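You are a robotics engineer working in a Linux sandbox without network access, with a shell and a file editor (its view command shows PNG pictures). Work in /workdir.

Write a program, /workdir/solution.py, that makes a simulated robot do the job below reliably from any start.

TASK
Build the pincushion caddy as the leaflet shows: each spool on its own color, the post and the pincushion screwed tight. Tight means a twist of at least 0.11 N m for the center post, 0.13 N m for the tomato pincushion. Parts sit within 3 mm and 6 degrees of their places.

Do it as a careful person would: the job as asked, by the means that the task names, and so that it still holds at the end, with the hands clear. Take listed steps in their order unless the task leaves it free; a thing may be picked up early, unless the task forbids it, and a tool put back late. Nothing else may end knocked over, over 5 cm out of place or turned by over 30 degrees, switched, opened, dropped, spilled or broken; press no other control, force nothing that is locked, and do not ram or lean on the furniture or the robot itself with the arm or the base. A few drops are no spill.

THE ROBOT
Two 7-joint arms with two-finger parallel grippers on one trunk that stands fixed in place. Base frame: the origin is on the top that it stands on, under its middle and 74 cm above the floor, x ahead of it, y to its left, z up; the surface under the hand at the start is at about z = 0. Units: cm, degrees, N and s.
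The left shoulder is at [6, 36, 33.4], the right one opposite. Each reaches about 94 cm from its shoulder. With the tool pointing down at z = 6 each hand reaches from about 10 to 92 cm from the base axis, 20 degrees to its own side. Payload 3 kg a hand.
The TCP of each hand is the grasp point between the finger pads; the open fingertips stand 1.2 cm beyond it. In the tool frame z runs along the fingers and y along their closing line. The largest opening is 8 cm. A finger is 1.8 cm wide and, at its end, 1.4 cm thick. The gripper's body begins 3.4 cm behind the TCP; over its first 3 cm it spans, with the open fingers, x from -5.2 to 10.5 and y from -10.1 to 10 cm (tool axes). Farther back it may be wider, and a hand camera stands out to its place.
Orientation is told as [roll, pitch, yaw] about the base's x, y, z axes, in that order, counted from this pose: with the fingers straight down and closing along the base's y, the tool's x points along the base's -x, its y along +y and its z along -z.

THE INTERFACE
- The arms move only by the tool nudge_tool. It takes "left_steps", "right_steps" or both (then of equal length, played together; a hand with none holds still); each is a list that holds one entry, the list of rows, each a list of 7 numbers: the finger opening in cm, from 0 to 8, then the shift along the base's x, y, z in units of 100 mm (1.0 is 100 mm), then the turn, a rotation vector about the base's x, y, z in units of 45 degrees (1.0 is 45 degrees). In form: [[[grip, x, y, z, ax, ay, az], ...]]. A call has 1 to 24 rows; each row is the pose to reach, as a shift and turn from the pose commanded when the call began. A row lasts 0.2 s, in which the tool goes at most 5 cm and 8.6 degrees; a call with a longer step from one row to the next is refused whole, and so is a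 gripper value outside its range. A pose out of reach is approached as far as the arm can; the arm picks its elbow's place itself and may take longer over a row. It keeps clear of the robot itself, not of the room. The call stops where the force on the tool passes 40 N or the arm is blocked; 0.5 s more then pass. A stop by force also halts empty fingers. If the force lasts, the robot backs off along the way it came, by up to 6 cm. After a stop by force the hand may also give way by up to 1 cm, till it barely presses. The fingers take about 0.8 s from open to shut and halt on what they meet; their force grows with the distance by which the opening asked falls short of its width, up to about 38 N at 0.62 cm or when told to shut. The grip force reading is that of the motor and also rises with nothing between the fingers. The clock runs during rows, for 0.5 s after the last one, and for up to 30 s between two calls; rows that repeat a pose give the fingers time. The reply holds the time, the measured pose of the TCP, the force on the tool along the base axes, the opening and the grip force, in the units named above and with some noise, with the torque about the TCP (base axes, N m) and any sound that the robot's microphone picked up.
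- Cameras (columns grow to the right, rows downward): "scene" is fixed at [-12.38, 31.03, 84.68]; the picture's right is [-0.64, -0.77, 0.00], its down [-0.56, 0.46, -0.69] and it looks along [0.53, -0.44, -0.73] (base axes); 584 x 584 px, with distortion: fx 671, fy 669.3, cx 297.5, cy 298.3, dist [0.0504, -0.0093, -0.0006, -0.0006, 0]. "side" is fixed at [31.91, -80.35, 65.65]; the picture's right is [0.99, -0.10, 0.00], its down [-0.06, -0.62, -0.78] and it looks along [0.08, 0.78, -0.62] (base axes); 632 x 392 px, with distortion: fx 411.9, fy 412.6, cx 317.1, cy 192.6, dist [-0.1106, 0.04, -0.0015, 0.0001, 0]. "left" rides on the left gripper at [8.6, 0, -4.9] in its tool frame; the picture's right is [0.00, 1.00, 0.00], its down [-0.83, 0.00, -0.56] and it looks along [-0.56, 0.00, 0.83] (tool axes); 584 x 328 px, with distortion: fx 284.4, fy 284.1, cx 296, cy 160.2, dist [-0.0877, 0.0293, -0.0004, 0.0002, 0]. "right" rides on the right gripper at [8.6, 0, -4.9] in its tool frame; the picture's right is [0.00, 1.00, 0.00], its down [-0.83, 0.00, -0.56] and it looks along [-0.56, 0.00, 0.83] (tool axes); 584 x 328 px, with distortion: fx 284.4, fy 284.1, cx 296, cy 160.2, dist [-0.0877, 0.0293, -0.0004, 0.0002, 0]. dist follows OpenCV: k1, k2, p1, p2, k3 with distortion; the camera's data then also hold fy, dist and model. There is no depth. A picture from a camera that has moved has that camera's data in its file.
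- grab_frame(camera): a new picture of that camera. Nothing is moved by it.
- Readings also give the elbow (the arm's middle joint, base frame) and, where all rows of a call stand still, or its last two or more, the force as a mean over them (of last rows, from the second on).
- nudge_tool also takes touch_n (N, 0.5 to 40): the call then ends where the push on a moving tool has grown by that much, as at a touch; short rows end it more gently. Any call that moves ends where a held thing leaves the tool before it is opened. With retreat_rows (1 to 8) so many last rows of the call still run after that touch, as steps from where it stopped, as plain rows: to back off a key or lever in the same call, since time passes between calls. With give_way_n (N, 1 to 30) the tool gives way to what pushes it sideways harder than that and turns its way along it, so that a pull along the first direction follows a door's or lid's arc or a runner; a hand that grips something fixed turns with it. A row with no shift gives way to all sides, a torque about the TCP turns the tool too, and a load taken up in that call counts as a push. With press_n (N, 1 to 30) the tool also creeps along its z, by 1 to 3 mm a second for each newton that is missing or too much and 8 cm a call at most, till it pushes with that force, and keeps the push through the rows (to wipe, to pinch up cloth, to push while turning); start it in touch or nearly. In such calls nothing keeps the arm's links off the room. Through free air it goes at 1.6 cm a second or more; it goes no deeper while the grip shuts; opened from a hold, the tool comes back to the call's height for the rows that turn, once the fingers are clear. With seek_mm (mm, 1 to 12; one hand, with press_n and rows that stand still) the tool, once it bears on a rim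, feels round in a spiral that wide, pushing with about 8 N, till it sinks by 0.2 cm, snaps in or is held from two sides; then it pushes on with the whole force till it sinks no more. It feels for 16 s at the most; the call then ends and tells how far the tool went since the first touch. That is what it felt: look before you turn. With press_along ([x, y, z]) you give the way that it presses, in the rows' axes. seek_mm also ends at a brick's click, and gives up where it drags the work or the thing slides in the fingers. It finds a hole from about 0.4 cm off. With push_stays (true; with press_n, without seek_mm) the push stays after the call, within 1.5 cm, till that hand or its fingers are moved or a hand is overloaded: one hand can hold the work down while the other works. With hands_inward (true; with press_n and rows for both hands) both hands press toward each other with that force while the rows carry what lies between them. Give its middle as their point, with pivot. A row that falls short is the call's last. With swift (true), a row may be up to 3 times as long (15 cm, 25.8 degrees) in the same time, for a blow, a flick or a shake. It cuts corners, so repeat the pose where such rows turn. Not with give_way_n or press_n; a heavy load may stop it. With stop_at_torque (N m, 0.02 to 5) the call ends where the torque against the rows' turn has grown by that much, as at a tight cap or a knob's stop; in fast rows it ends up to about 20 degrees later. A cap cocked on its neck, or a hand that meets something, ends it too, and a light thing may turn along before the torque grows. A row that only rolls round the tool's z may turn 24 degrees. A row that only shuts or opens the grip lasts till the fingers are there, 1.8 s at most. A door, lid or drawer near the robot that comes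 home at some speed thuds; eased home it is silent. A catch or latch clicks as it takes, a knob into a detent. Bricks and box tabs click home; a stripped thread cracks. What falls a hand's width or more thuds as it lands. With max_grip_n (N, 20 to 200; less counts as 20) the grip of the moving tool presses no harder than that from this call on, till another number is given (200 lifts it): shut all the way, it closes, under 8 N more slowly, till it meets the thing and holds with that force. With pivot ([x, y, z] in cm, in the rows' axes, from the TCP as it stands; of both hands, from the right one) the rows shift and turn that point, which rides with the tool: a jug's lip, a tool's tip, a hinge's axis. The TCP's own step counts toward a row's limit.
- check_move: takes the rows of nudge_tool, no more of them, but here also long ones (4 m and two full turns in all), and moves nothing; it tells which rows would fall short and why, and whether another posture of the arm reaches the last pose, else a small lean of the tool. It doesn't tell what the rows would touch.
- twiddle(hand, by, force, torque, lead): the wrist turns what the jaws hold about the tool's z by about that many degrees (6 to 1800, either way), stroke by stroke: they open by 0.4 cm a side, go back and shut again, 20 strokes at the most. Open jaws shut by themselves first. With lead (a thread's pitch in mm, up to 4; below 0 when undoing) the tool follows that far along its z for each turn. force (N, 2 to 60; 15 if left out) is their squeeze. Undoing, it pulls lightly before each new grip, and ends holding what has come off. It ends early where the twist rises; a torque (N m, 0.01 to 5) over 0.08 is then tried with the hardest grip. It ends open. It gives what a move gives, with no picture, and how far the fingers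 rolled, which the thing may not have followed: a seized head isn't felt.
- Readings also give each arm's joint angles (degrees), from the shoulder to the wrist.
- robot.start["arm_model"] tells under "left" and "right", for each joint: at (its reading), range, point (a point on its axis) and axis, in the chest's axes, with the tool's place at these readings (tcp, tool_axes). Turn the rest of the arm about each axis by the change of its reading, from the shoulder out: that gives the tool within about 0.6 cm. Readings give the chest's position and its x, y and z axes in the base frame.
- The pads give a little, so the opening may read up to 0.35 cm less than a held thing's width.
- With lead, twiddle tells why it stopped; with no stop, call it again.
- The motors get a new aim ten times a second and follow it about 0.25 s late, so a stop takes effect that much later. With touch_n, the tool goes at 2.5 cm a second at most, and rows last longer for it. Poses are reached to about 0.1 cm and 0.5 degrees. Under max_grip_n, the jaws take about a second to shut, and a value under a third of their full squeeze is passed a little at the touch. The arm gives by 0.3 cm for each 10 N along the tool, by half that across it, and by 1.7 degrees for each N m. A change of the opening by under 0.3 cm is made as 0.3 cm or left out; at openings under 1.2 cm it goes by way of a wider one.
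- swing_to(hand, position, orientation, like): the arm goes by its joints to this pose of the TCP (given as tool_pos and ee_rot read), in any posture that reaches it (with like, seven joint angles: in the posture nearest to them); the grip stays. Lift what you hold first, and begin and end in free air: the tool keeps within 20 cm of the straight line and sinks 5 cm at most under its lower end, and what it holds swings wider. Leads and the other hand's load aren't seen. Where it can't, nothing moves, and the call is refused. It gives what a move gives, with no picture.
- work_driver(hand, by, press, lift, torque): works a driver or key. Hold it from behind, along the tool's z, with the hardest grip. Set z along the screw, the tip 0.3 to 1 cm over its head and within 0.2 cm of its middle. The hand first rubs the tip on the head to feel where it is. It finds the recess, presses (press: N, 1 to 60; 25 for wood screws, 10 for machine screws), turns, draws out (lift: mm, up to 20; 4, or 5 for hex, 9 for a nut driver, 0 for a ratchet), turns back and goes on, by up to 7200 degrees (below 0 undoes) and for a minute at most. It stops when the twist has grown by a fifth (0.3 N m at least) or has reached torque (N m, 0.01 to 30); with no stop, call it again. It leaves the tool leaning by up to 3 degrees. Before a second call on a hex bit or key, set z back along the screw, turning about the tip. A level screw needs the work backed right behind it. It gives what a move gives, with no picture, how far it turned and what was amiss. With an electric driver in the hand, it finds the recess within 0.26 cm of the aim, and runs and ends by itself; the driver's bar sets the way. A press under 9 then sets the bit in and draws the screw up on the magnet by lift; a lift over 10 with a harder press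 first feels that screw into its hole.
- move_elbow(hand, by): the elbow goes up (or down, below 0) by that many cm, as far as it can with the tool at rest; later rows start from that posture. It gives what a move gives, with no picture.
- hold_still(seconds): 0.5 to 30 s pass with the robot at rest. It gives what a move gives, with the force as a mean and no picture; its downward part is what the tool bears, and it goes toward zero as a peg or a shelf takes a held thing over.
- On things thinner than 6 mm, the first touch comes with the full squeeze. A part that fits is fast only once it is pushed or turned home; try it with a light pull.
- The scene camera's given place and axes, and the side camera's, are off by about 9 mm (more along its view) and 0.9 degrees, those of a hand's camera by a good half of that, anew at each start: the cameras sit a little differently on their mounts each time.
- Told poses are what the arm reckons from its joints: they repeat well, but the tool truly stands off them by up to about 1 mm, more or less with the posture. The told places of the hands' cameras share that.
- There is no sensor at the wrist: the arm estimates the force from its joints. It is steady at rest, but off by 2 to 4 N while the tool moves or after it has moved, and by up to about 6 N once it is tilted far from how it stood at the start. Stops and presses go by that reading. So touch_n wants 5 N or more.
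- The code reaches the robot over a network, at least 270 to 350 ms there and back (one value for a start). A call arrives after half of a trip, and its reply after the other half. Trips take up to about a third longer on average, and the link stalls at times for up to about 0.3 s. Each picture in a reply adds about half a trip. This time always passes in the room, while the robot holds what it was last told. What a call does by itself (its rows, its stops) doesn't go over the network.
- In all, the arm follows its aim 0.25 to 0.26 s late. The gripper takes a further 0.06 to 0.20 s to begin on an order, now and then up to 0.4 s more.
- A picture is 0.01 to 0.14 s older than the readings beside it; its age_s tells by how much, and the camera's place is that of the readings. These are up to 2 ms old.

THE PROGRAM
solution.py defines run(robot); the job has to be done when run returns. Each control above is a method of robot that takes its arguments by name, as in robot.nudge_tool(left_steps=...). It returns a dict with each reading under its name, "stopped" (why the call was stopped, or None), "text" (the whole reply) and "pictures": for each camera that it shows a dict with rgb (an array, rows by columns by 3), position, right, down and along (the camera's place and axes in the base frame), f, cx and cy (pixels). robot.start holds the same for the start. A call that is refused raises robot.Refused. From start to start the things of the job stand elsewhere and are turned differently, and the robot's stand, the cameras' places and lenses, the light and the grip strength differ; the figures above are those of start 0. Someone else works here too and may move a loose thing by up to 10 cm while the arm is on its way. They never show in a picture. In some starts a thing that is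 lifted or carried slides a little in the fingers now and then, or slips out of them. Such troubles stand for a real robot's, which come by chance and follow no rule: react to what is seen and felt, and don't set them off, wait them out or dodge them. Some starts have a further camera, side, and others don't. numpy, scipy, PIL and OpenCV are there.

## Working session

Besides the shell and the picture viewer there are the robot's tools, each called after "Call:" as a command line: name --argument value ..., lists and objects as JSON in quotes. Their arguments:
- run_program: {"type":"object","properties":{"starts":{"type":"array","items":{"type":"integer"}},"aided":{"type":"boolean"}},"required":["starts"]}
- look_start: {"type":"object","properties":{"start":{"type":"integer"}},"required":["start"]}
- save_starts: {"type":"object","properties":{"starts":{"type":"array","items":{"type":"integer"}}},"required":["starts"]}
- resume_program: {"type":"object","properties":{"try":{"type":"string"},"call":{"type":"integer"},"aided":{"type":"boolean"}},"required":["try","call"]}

Start 0 reads:
time_s: 0.0
left_tool_pos: [57.93, 23.77, 26.47]
left_ee_rot: [0.0, -0.1, 0.1]
left_contact_force: [0.0, 0.0, 0.0]
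left_ft_torque: [0.0, 0.0, 0.0]
left_gripper_width: 8.01
left_grip_force: 0.1
left_joint angles: [7.5, 2.1, 5.8, 126.6, -0.3, 51.3, 13.6]
left_elbow: [15.19, 33.98, 64.7]
right_tool_pos: [62.68, -28.86, 34.78]
right_ee_rot: [0.0, 0.0, 0.1]
right_contact_force: [0.0, 0.0, 0.0]
right_ft_torque: [0.0, 0.0, 0.0]
right_gripper_width: 8.01
right_grip_force: 0.1
right_joint angles: [4.8, 3.3, 2.4, 112.1, -0.2, 64.6, 7.2]
right_elbow: [15.99, -34.8, 64.48]
chest position: [-0.02, 0.01, 33.39]
chest axes: [[1.0, 0.0004, 0.0], [-0.0004, 1.0, 0.0], [0.0, 0.0, 1.0]]
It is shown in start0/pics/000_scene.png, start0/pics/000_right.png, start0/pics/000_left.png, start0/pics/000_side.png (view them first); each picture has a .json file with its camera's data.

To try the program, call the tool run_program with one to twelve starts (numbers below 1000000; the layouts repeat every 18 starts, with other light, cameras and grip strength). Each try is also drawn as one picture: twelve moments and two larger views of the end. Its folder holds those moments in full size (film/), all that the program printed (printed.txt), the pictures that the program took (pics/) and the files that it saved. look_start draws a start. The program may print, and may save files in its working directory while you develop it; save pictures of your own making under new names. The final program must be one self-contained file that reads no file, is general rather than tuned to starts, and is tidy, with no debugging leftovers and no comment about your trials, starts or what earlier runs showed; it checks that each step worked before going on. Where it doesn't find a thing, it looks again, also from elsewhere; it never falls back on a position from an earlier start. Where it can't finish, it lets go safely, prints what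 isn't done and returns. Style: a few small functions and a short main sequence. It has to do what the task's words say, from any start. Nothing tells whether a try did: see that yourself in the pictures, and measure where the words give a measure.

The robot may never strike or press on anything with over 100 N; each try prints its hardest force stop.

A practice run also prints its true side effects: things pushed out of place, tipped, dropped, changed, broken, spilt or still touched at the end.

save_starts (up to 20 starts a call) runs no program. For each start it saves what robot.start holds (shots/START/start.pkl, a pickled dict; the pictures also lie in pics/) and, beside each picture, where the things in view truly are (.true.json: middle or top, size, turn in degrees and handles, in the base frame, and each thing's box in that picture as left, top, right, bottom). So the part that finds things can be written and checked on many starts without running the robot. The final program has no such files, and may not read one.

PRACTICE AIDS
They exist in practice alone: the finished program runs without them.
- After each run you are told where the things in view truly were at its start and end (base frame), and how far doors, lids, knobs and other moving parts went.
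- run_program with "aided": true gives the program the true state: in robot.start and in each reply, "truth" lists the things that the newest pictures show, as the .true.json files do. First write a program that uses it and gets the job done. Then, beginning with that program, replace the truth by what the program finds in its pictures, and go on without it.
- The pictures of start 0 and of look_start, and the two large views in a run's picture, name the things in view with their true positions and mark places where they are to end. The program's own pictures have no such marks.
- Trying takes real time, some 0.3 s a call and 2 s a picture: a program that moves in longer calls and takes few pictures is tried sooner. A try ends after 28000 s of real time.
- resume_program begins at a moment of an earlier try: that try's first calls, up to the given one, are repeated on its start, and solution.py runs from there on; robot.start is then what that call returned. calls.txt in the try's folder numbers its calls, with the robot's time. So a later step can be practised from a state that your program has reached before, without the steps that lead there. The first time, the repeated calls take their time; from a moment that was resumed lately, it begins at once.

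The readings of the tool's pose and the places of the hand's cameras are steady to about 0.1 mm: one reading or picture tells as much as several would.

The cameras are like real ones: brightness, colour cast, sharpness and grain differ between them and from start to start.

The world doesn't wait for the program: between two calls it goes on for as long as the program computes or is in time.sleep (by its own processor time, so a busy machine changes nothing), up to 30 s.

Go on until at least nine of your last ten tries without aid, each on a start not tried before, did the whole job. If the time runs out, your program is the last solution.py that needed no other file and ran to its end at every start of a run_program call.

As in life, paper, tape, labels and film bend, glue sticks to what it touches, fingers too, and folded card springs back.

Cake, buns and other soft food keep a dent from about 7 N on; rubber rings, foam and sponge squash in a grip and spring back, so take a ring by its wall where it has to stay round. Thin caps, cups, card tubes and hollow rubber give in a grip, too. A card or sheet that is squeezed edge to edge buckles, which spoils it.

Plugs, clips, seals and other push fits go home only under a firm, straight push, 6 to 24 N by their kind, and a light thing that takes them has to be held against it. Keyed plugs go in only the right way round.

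```bash
cd /workdir; ls -laR . | head -60; nproc; free -g; python3 -V; python3 -c "import cv2, scipy, numpy; print(cv2.__version__, scipy.__version__, numpy.__version__)"
```

```text
.:
total 16
drwxr-xr-x  4 agent agent 4096 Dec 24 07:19 .
drwxr-xr-x 22 root  root  4096 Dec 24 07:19 ..
drwxr-xr-x  2 agent agent 4096 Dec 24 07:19 pics
drwxr-xr-x  3 agent agent 4096 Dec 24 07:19 start0

./pics:
total 8
drwxr-xr-x 2 agent agent 4096 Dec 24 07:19 .
drwxr-xr-x 4 agent agent 4096 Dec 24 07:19 ..

./start0:
total 12
drwxr-xr-x 3 agent agent 4096 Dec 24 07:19 .
drwxr-xr-x 4 agent agent 4096 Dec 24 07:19 ..
drwxr-xr-x 2 agent agent 4096 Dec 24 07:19 pics

./start0/pics:
total 1380
drwxr-xr-x 2 agent agent   4096 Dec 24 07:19 .
drwxr-xr-x 3 agent agent   4096 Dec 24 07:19 ..
-rw-r--r-- 1 agent agent    268 Jan  1  1970 000_left.json
-rw-r--r-- 1 agent agent 257572 Jan  1  1970 000_left.png
-rw-r--r-- 1 agent agent    272 Jan  1  1970 000_right.json
-rw-r--r-- 1 agent agent 245554 Jan  1  1970 000_right.png
-rw-r--r-- 1 agent agent    275 Jan  1  1970 000_scene.json
-rw-r--r-- 1 agent agent 497187 Jan  1  1970 000_scene.png
-rw-r--r-- 1 agent agent    272 Jan  1  1970 000_side.json
-rw-r--r-- 1 agent agent 381491 Jan  1  1970 000_side.png
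2
               total        used        free      shared  buff/cache   available
Mem:               3           0           3           0           0           3
Swap:              0           0           0
Python 3.13.15
4.12.0 1.16.1 2.3.5
```

View /workdir/start0/pics/000_scene.png

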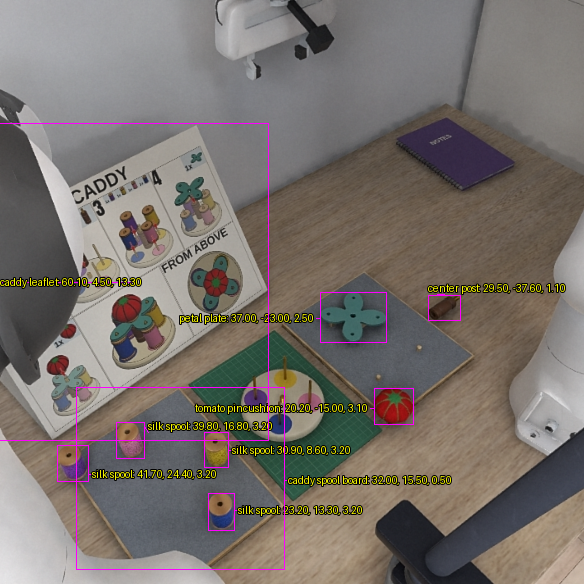

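View /workdir/start0/pics/000_right.png

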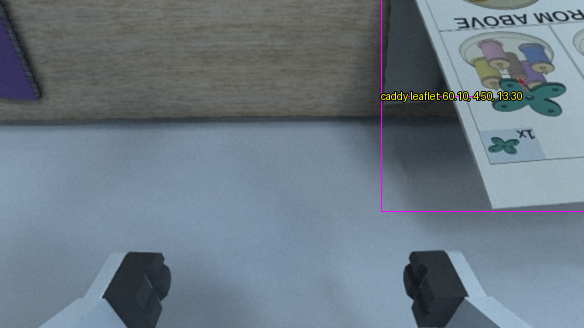

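View /workdir/start0/pics/000_left.png

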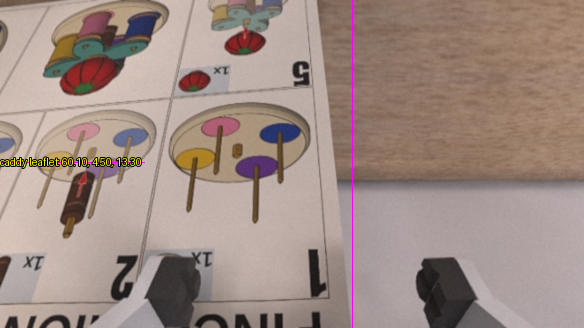

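View /workdir/start0/pics/000_side.png

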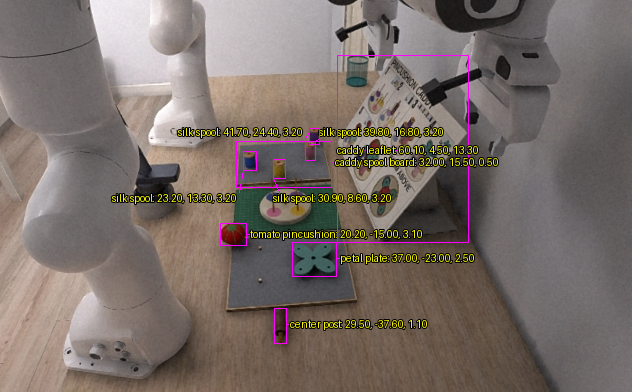

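Call:
save_starts --starts '[0,1,2,3,4,5,6,7,8,9,10,11,12,13,14,15,16,17]'

```text
shots/0: start.pkl, pics/000_scene.true.json, pics/000_right.true.json, pics/000_left.true.json, pics/000_side.true.json
shots/1: start.pkl, pics/000_scene.true.json, pics/000_right.true.json, pics/000_left.true.json, pics/000_side.true.json
shots/2: start.pkl, pics/000_scene.true.json, pics/000_right.true.json, pics/000_left.true.json, pics/000_side.true.json
shots/3: start.pkl, pics/000_scene.true.json, pics/000_right.true.json, pics/000_left.true.json, pics/000_side.true.json
shots/4: start.pkl, pics/000_scene.true.json, pics/000_right.true.json, pics/000_left.true.json, pics/000_side.true.json
shots/5: start.pkl, pics/000_scene.true.json, pics/000_right.true.json, pics/000_left.true.json, pics/000_side.true.json
shots/6: start.pkl, pics/000_scene.true.json, pics/000_right.true.json, pics/000_left.true.json, pics/000_side.true.json
shots/7: start.pkl, pics/000_scene.true.json, pics/000_right.true.json, pics/000_left.true.json, pics/000_side.true.json
shots/8: start.pkl, pics/000_scene.true.json, pics/000_right.true.json, pics/000_left.true.json, pics/000_side.true.json
shots/9: start.pkl, pics/000_scene.true.json, pics/000_right.true.json, pics/000_left.true.json, pics/000_side.true.json
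shots/10: start.pkl, pics/000_scene.true.json, pics/000_right.true.json, pics/000_left.true.json, pics/000_side.true.json
shots/11: start.pkl, pics/000_scene.true.json, pics/000_right.true.json, pics/000_left.true.json, pics/000_side.true.json
shots/12: start.pkl, pics/000_scene.true.json, pics/000_right.true.json, pics/000_left.true.json, pics/000_side.true.json
shots/13: start.pkl, pics/000_scene.true.json, pics/000_right.true.json, pics/000_left.true.json, pics/000_side.true.json
shots/14: start.pkl, pics/000_scene.true.json, pics/000_right.true.json, pics/000_left.true.json, pics/000_side.true.json
shots/15: start.pkl, pics/000_scene.true.json, pics/000_right.true.json, pics/000_left.true.json, pics/000_side.true.json
shots/16: start.pkl, pics/000_scene.true.json, pics/000_right.true.json, pics/000_left.true.json, pics/000_side.true.json
shots/17: start.pkl, pics/000_scene.true.json, pics/000_right.true.json, pics/000_left.true.json, pics/000_side.true.json
```

```bash
cd /workdir; cat start0/pics/*.json; ls -R shots | head -40
```

```text
{"position": [49.34, 23.65, 31.41], "right": [-0.0018, 1.0, 0.0003], "down": [0.8264, 0.0014, 0.563], "along": [0.563, 0.0012, -0.8264], "f": 284.4, "cx": 296.0, "cy": 160.2, "fy": 284.1, "dist": [-0.0877, 0.0293, -0.0004, 0.0002, 0], "model": "radial", "age_s": 0.11}{"position": [54.09, -28.87, 39.67], "right": [-0.0021, 1.0, 0.0001], "down": [0.8267, 0.0017, 0.5627], "along": [0.5627, 0.0013, -0.8267], "f": 284.4, "cx": 296.0, "cy": 160.2, "fy": 284.1, "dist": [-0.0877, 0.0293, -0.0004, 0.0002, 0], "model": "radial", "age_s": 0.099}{"position": [-12.38, 31.03, 84.68], "right": [-0.64, -0.7684, 0.0], "down": [-0.5579, 0.4647, -0.6876], "along": [0.5283, -0.4401, -0.7261], "f": 671.0, "cx": 297.5, "cy": 298.3, "fy": 669.3, "dist":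 [0.0504, -0.0093, -0.0006, -0.0006, 0], "model": "radial", "age_s": 0.081}{"position": [31.91, -80.35, 65.65], "right": [0.9947, -0.1023, 0.0], "down": [-0.0639, -0.6212, -0.781], "along": [0.0799, 0.7769, -0.6245], "f": 411.9, "cx": 317.1, "cy": 192.6, "fy": 412.6, "dist": [-0.1106, 0.04, -0.0015, 0.0001, 0], "model": "radial", "age_s": 0.102}shots:
0
1
10
11
12
13
14
15
16
17
2
3
4
5
6
7
8
9

shots/0:
pics
start.pkl

shots/0/pics:
000_left.json
000_left.png
000_left.true.json
000_right.json
000_right.png
000_right.true.json
000_scene.json
000_scene.png
000_scene.true.json
000_side.json
000_side.png
000_side.true.json

shots/1:
pics
```

```bash
cd /workdir; cat shots/0/pics/000_scene.true.json; echo; cat shots/0/pics/000_side.true.json; echo; python3 -c "
import pickle
d=pickle.load(open('shots/0/start.pkl','rb'))
for k,v in d.items():
    if k=='pictures':
        for c,p in v.items(): print(c,{a:(b.shape if a=='rgb' else b) for a,b in p.items()})
    else: print(k,':',v)
"
```

```text
{"time_s": 0.0, "things": [{"name": "silk spool", "centre": [39.8, 16.8, 3.2], "size": [3.0, 2.9, 4.3], "yaw": 178.0, "tilt": 0, "foot_top_z": [1.0, 5.3], "box": [116, 422, 144, 458]}, {"name": "silk spool", "centre": [41.7, 24.4, 3.2], "size": [3.0, 2.9, 4.3], "yaw": -99.0, "tilt": 0, "foot_top_z": [1.0, 5.3], "box": [57, 445, 88, 481]}, {"name": "silk spool", "centre": [30.9, 8.6, 3.2], "size": [3.0, 2.9, 4.3], "yaw": -116.0, "tilt": 0, "foot_top_z": [1.0, 5.3], "box": [204, 432, 228, 467]}, {"name": "silk spool", "centre": [23.2, 13.3, 3.2], "size": [3.0, 2.9, 4.3], "yaw": -153.0, "tilt": 0, "foot_top_z": [1.0, 5.3], "box": [208, 493, 234, 530]}, {"name": "petal plate", "centre": [37.0, -23.0, 2.5], "size": [8.3, 8.3, 0.5], "yaw": -90.0, "tilt": 0, "foot_top_z": [2.2, 2.7], "box":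 [320, 292, 386, 342]}, {"name": "center post", "centre": [29.5, -37.6, 1.1], "size": [2.2, 2.2, 6.4], "yaw": 179.0, "tilt": 91, "foot_top_z": [-0.5, 2.7], "box": [428, 295, 460, 320]}, {"name": "tomato pincushion", "centre": [20.2, -15.0, 3.1], "size": [5.5, 5.5, 4.2], "yaw": -123.0, "tilt": 0, "foot_top_z": [1.0, 5.3], "box": [374, 388, 413, 424]}, {"name": "caddy leaflet", "centre": [60.1, 4.5, 13.3], "size": [42.0, 19.3, 26.5], "yaw": -85.0, "tilt": 0, "foot_top_z": [0.0, 26.5], "box": [-2, 123, 268, 440]}, {"name": "caddy spool board", "centre": [32.0, 15.5, 0.5], "size": [19.0, 25.0, 1.0], "yaw": -90.0, "tilt": 0, "foot_top_z": [0.0, 1.0], "box": [76, 387, 284, 569]}]}
{"time_s": 0.0, "things": [{"name": "silk spool", "centre": [39.8, 16.8, 3.2], "size": [3.0, 2.9, 4.3], "yaw": 178.0, "tilt": 0, "foot_top_z": [1.0, 5.3], "box": [305, 141, 315, 160]}, {"name": "silk spool", "centre": [41.7, 24.4, 3.2], "size": [3.0, 2.9, 4.3], "yaw": -99.0, "tilt": 0, "foot_top_z": [1.0, 5.3], "box": [309, 128, 319, 144]}, {"name": "silk spool", "centre": [30.9, 8.6, 3.2], "size": [3.0, 2.9, 4.3], "yaw": -116.0, "tilt": 0, "foot_top_z": [1.0, 5.3], "box": [273, 159, 285, 178]}, {"name": "silk spool", "centre": [23.2, 13.3, 3.2], "size": [3.0, 2.9, 4.3], "yaw": -153.0, "tilt": 0, "foot_top_z": [1.0, 5.3], "box": [243, 151, 256, 170]}, {"name": "petal plate", "centre": [37.0, -23.0, 2.5], "size": [8.3, 8.3, 0.5], "yaw": -90.0, "tilt": 0, "foot_top_z": [2.2, 2.7], "box": [292, 242, 336, 276]}, {"name": "center post", "centre": [29.5, -37.6, 1.1], "size": [2.2, 2.2, 6.4], "yaw": 179.0, "tilt": 91, "foot_top_z": [-0.5, 2.7], "box": [274, 308, 286, 343]}, {"name": "tomato pincushion", "centre": [20.2, -15.0, 3.1], "size": [5.5, 5.5, 4.2], "yaw": -123.0, "tilt": 0, "foot_top_z": [1.0, 5.3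], "box": [220, 223, 246, 245]}, {"name": "caddy leaflet", "centre": [60.1, 4.5, 13.3], "size": [42.0, 19.3, 26.5], "yaw": -85.0, "tilt": 0, "foot_top_z": [0.0, 26.5], "box": [337, 55, 468, 242]}, {"name": "caddy spool board", "centre": [32.0, 15.5, 0.5], "size": [19.0, 25.0, 1.0], "yaw": -90.0, "tilt": 0, "foot_top_z": [0.0, 1.0], "box": [236, 141, 331, 187]}]}
stopped : None
text : time_s: 0.0
left_tool_pos: [57.93, 23.77, 26.47]
left_ee_rot: [0.0, -0.1, 0.1]
left_contact_force: [0.0, 0.0, 0.0]
left_ft_torque: [0.0, 0.0, 0.0]
left_gripper_width: 8.01
left_grip_force: 0.1
left_joint angles: [7.5, 2.1, 5.8, 126.6, -0.3, 51.3, 13.6]
left_elbow: [15.19, 33.98, 64.7]
right_tool_pos: [62.68, -28.86, 34.78]
right_ee_rot: [0.0, 0.0, 0.1]
right_contact_force: [0.0, 0.0, 0.0]
right_ft_torque: [0.0, 0.0, 0.0]
right_gripper_width: 8.01
right_grip_force: 0.1
right_joint angles: [4.8, 3.3, 2.4, 112.1, -0.2, 64.6, 7.2]
right_elbow: [15.99, -34.8, 64.48]
chest position: [-0.02, 0.01, 33.39]
chest axes: [[1.0, 0.0004, 0.0], [-0.0004, 1.0, 0.0], [0.0, 0.0, 1.0]]
time_s : 0.0
left_tool_pos : [57.93, 23.77, 26.47]
left_ee_rot : [0.0, -0.1, 0.1]
left_contact_force : [0.0, 0.0, 0.0]
left_ft_torque : [0.0, 0.0, 0.0]
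left_gripper_width : 8.01
left_grip_force : 0.1
left_joint angles : [7.5, 2.1, 5.8, 126.6, -0.3, 51.3, 13.6]
left_elbow : [15.19, 33.98, 64.7]
right_tool_pos : [62.68, -28.86, 34.78]
right_ee_rot : [0.0, 0.0, 0.1]
right_contact_force : [0.0, 0.0, 0.0]
right_ft_torque : [0.0, 0.0, 0.0]
right_gripper_width : 8.01
right_grip_force : 0.1
right_joint angles : [4.8, 3.3, 2.4, 112.1, -0.2, 64.6, 7.2]
right_elbow : [15.99, -34.8, 64.48]
chest position : [-0.02, 0.01, 33.39]
chest axes : [[1.0, 0.0004, 0.0], [-0.0004, 1.0, 0.0], [0.0, 0.0, 1.0]]
scene {'position': array([-12.38,  31.03,  84.68]), 'right': array([-0.64  , -0.7684,  0.    ]), 'down': array([-0.5579,  0.4647, -0.6876]), 'along': array([ 0.5283, -0.4401, -0.7261]), 'f': 671.0, 'cx': 297.5, 'cy': 298.3, 'fy': 669.3, 'dist': array([ 0.0504, -0.0093, -0.0006, -0.0006,  0.    ]), 'model': 'radial', 'age_s': 0.081, 'rgb': (584, 584, 3)}
right {'position': array([ 54.09, -28.87,  39.67]), 'right': array([-2.1e-03,  1.0e+00,  1.0e-04]), 'down': array([0.8267, 0.0017, 0.5627]), 'along': array([ 0.5627,  0.0013, -0.8267]), 'f': 284.4, 'cx': 296.0, 'cy': 160.2, 'fy': 284.1, 'dist': array([-0.0877,  0.0293, -0.0004,  0.0002,  0.    ]), 'model': 'radial', 'age_s': 0.099, 'rgb': (328, 584, 3)}
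left {'position': array([49.34, 23.65, 31.41]), 'right': array([-1.8e-03,  1.0e+00,  3.0e-04]), 'down': array([0.8264, 0.0014, 0.563 ]), 'along': array([ 0.563 ,  0.0012, -0.8264]), 'f': 284.4, 'cx': 296.0, 'cy': 160.2, 'fy': 284.1, 'dist': array([-0.0877,  0.0293, -0.0004,  0.0002,  0.    ]), 'model': 'radial', 'age_s': 0.11, 'rgb': (328, 584, 3)}
side {'position': array([ 31.91, -80.35,  65.65]), 'right': array([ 0.9947, -0.1023,  0.    ]), 'down': array([-0.0639, -0.6212, -0.781 ]), 'along': array([ 0.0799,  0.7769, -0.6245]), 'f': 411.9, 'cx': 317.1, 'cy': 192.6, 'fy': 412.6, 'dist': array([-1.106e-01,  4.000e-02, -1.500e-03,  1.000e-04,  0.000e+00]), 'model': 'radial', 'age_s': 0.102, 'rgb': (392, 632, 3)}
arm_model : {'left': {'at': [7.54, 2.09, 5.8, 126.56, -0.3, 51.3, 13.59], 'range': [[-164.0, 164.0], [-99.0, 99.0], [-164.0, 164.0], [6.0, 174.0], [-164.0, 164.0], [-33.0, 179.0], [-209.0, 119.0]], 'point': [[6.0, 36.0, 0.0], [6.0, 36.0, 0.0], [7.14, 35.85, 31.58], [15.16, 33.95, 31.28], [49.35, 25.78, 13.75], [49.35, 25.78, 13.75], [57.92, 23.72, 3.06]], 'axis': [[0.0, 0.0, -1.0], [0.1312, 0.9914, 0.0], [-0.0361, 0.0048, -0.9993], [0.2306, 0.973, -0.0037], [-0.7596, 0.1824, 0.6243], [0.2338, 0.9723, 0.0005], [-0.0012, -0.0002, 1.0]], 'slides': [False, False, False, False, False, False, False], 'tcp': [57.93, 23.73, -6.94], 'tool_axes': [[-1.0, -0.0012, -0.0012], [-0.0012, 1.0, 0.0002], [0.0012, 0.0002, -1.0]]}, 'right': {'at': [4.77, 3.33, 2.43, 112.05, -0.17, 64.58, 7.19], 'range': [[-164.0, 164.0], [-99.0, 99.0], [-164.0, 164.0], [6.0, 174.0], [-164.0, 164.0], [-33.0, 179.0], [-209.0, 119.0]], 'point': [[6.0, -36.0, 0.0], [6.0, -36.0, 0.0], [7.83, -35.85, 31.55], [16.0, -34.81, 31.07], [53.93, -30.01, 22.06], [53.93, -30.01, 22.06], [62.66, -28.89, 11.37]], 'axis':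 [[0.0, 0.0, 1.0], [-0.0832, 0.9965, 0.0], [0.0579, 0.0048, 0.9983], [-0.1252, 0.9921, 0.0025], [0.8962, 0.1142, -0.4287], [-0.1265, 0.992, -0.0003], [0.0006, -0.0002, -1.0]], 'slides': [False, False, False, False, False, False, False], 'tcp': [62.67, -28.9, 1.37], 'tool_axes': [[-1.0, -0.0013, -0.0006], [-0.0013, 1.0, -0.0002], [0.0006, -0.0002, -1.0]]}}
```

```bash
cd /workdir; mkdir -p view; python3 -c "
import cv2,numpy as np
for g in range(3):
    ims=[cv2.imread(f'shots/{i}/pics/000_scene.png') for i in range(g*6,g*6+6)]
    print([i.shape for i in ims])
    ims=[cv2.resize(i,(584,584)) for i in ims]
    cv2.imwrite(f'view/scene{g}.png',np.vstack([np.hstack(ims[:3]),np.hstack(ims[3:])]))
"
```

```text
[(584, 584, 3), (584, 584, 3), (584, 584, 3), (584, 584, 3), (584, 584, 3), (584, 584, 3)]
[(584, 584, 3), (584, 584, 3), (584, 584, 3), (584, 584, 3), (584, 584, 3), (584, 584, 3)]
[(584, 584, 3), (584, 584, 3), (584, 584, 3), (584, 584, 3), (584, 584, 3), (584, 584, 3)]
```

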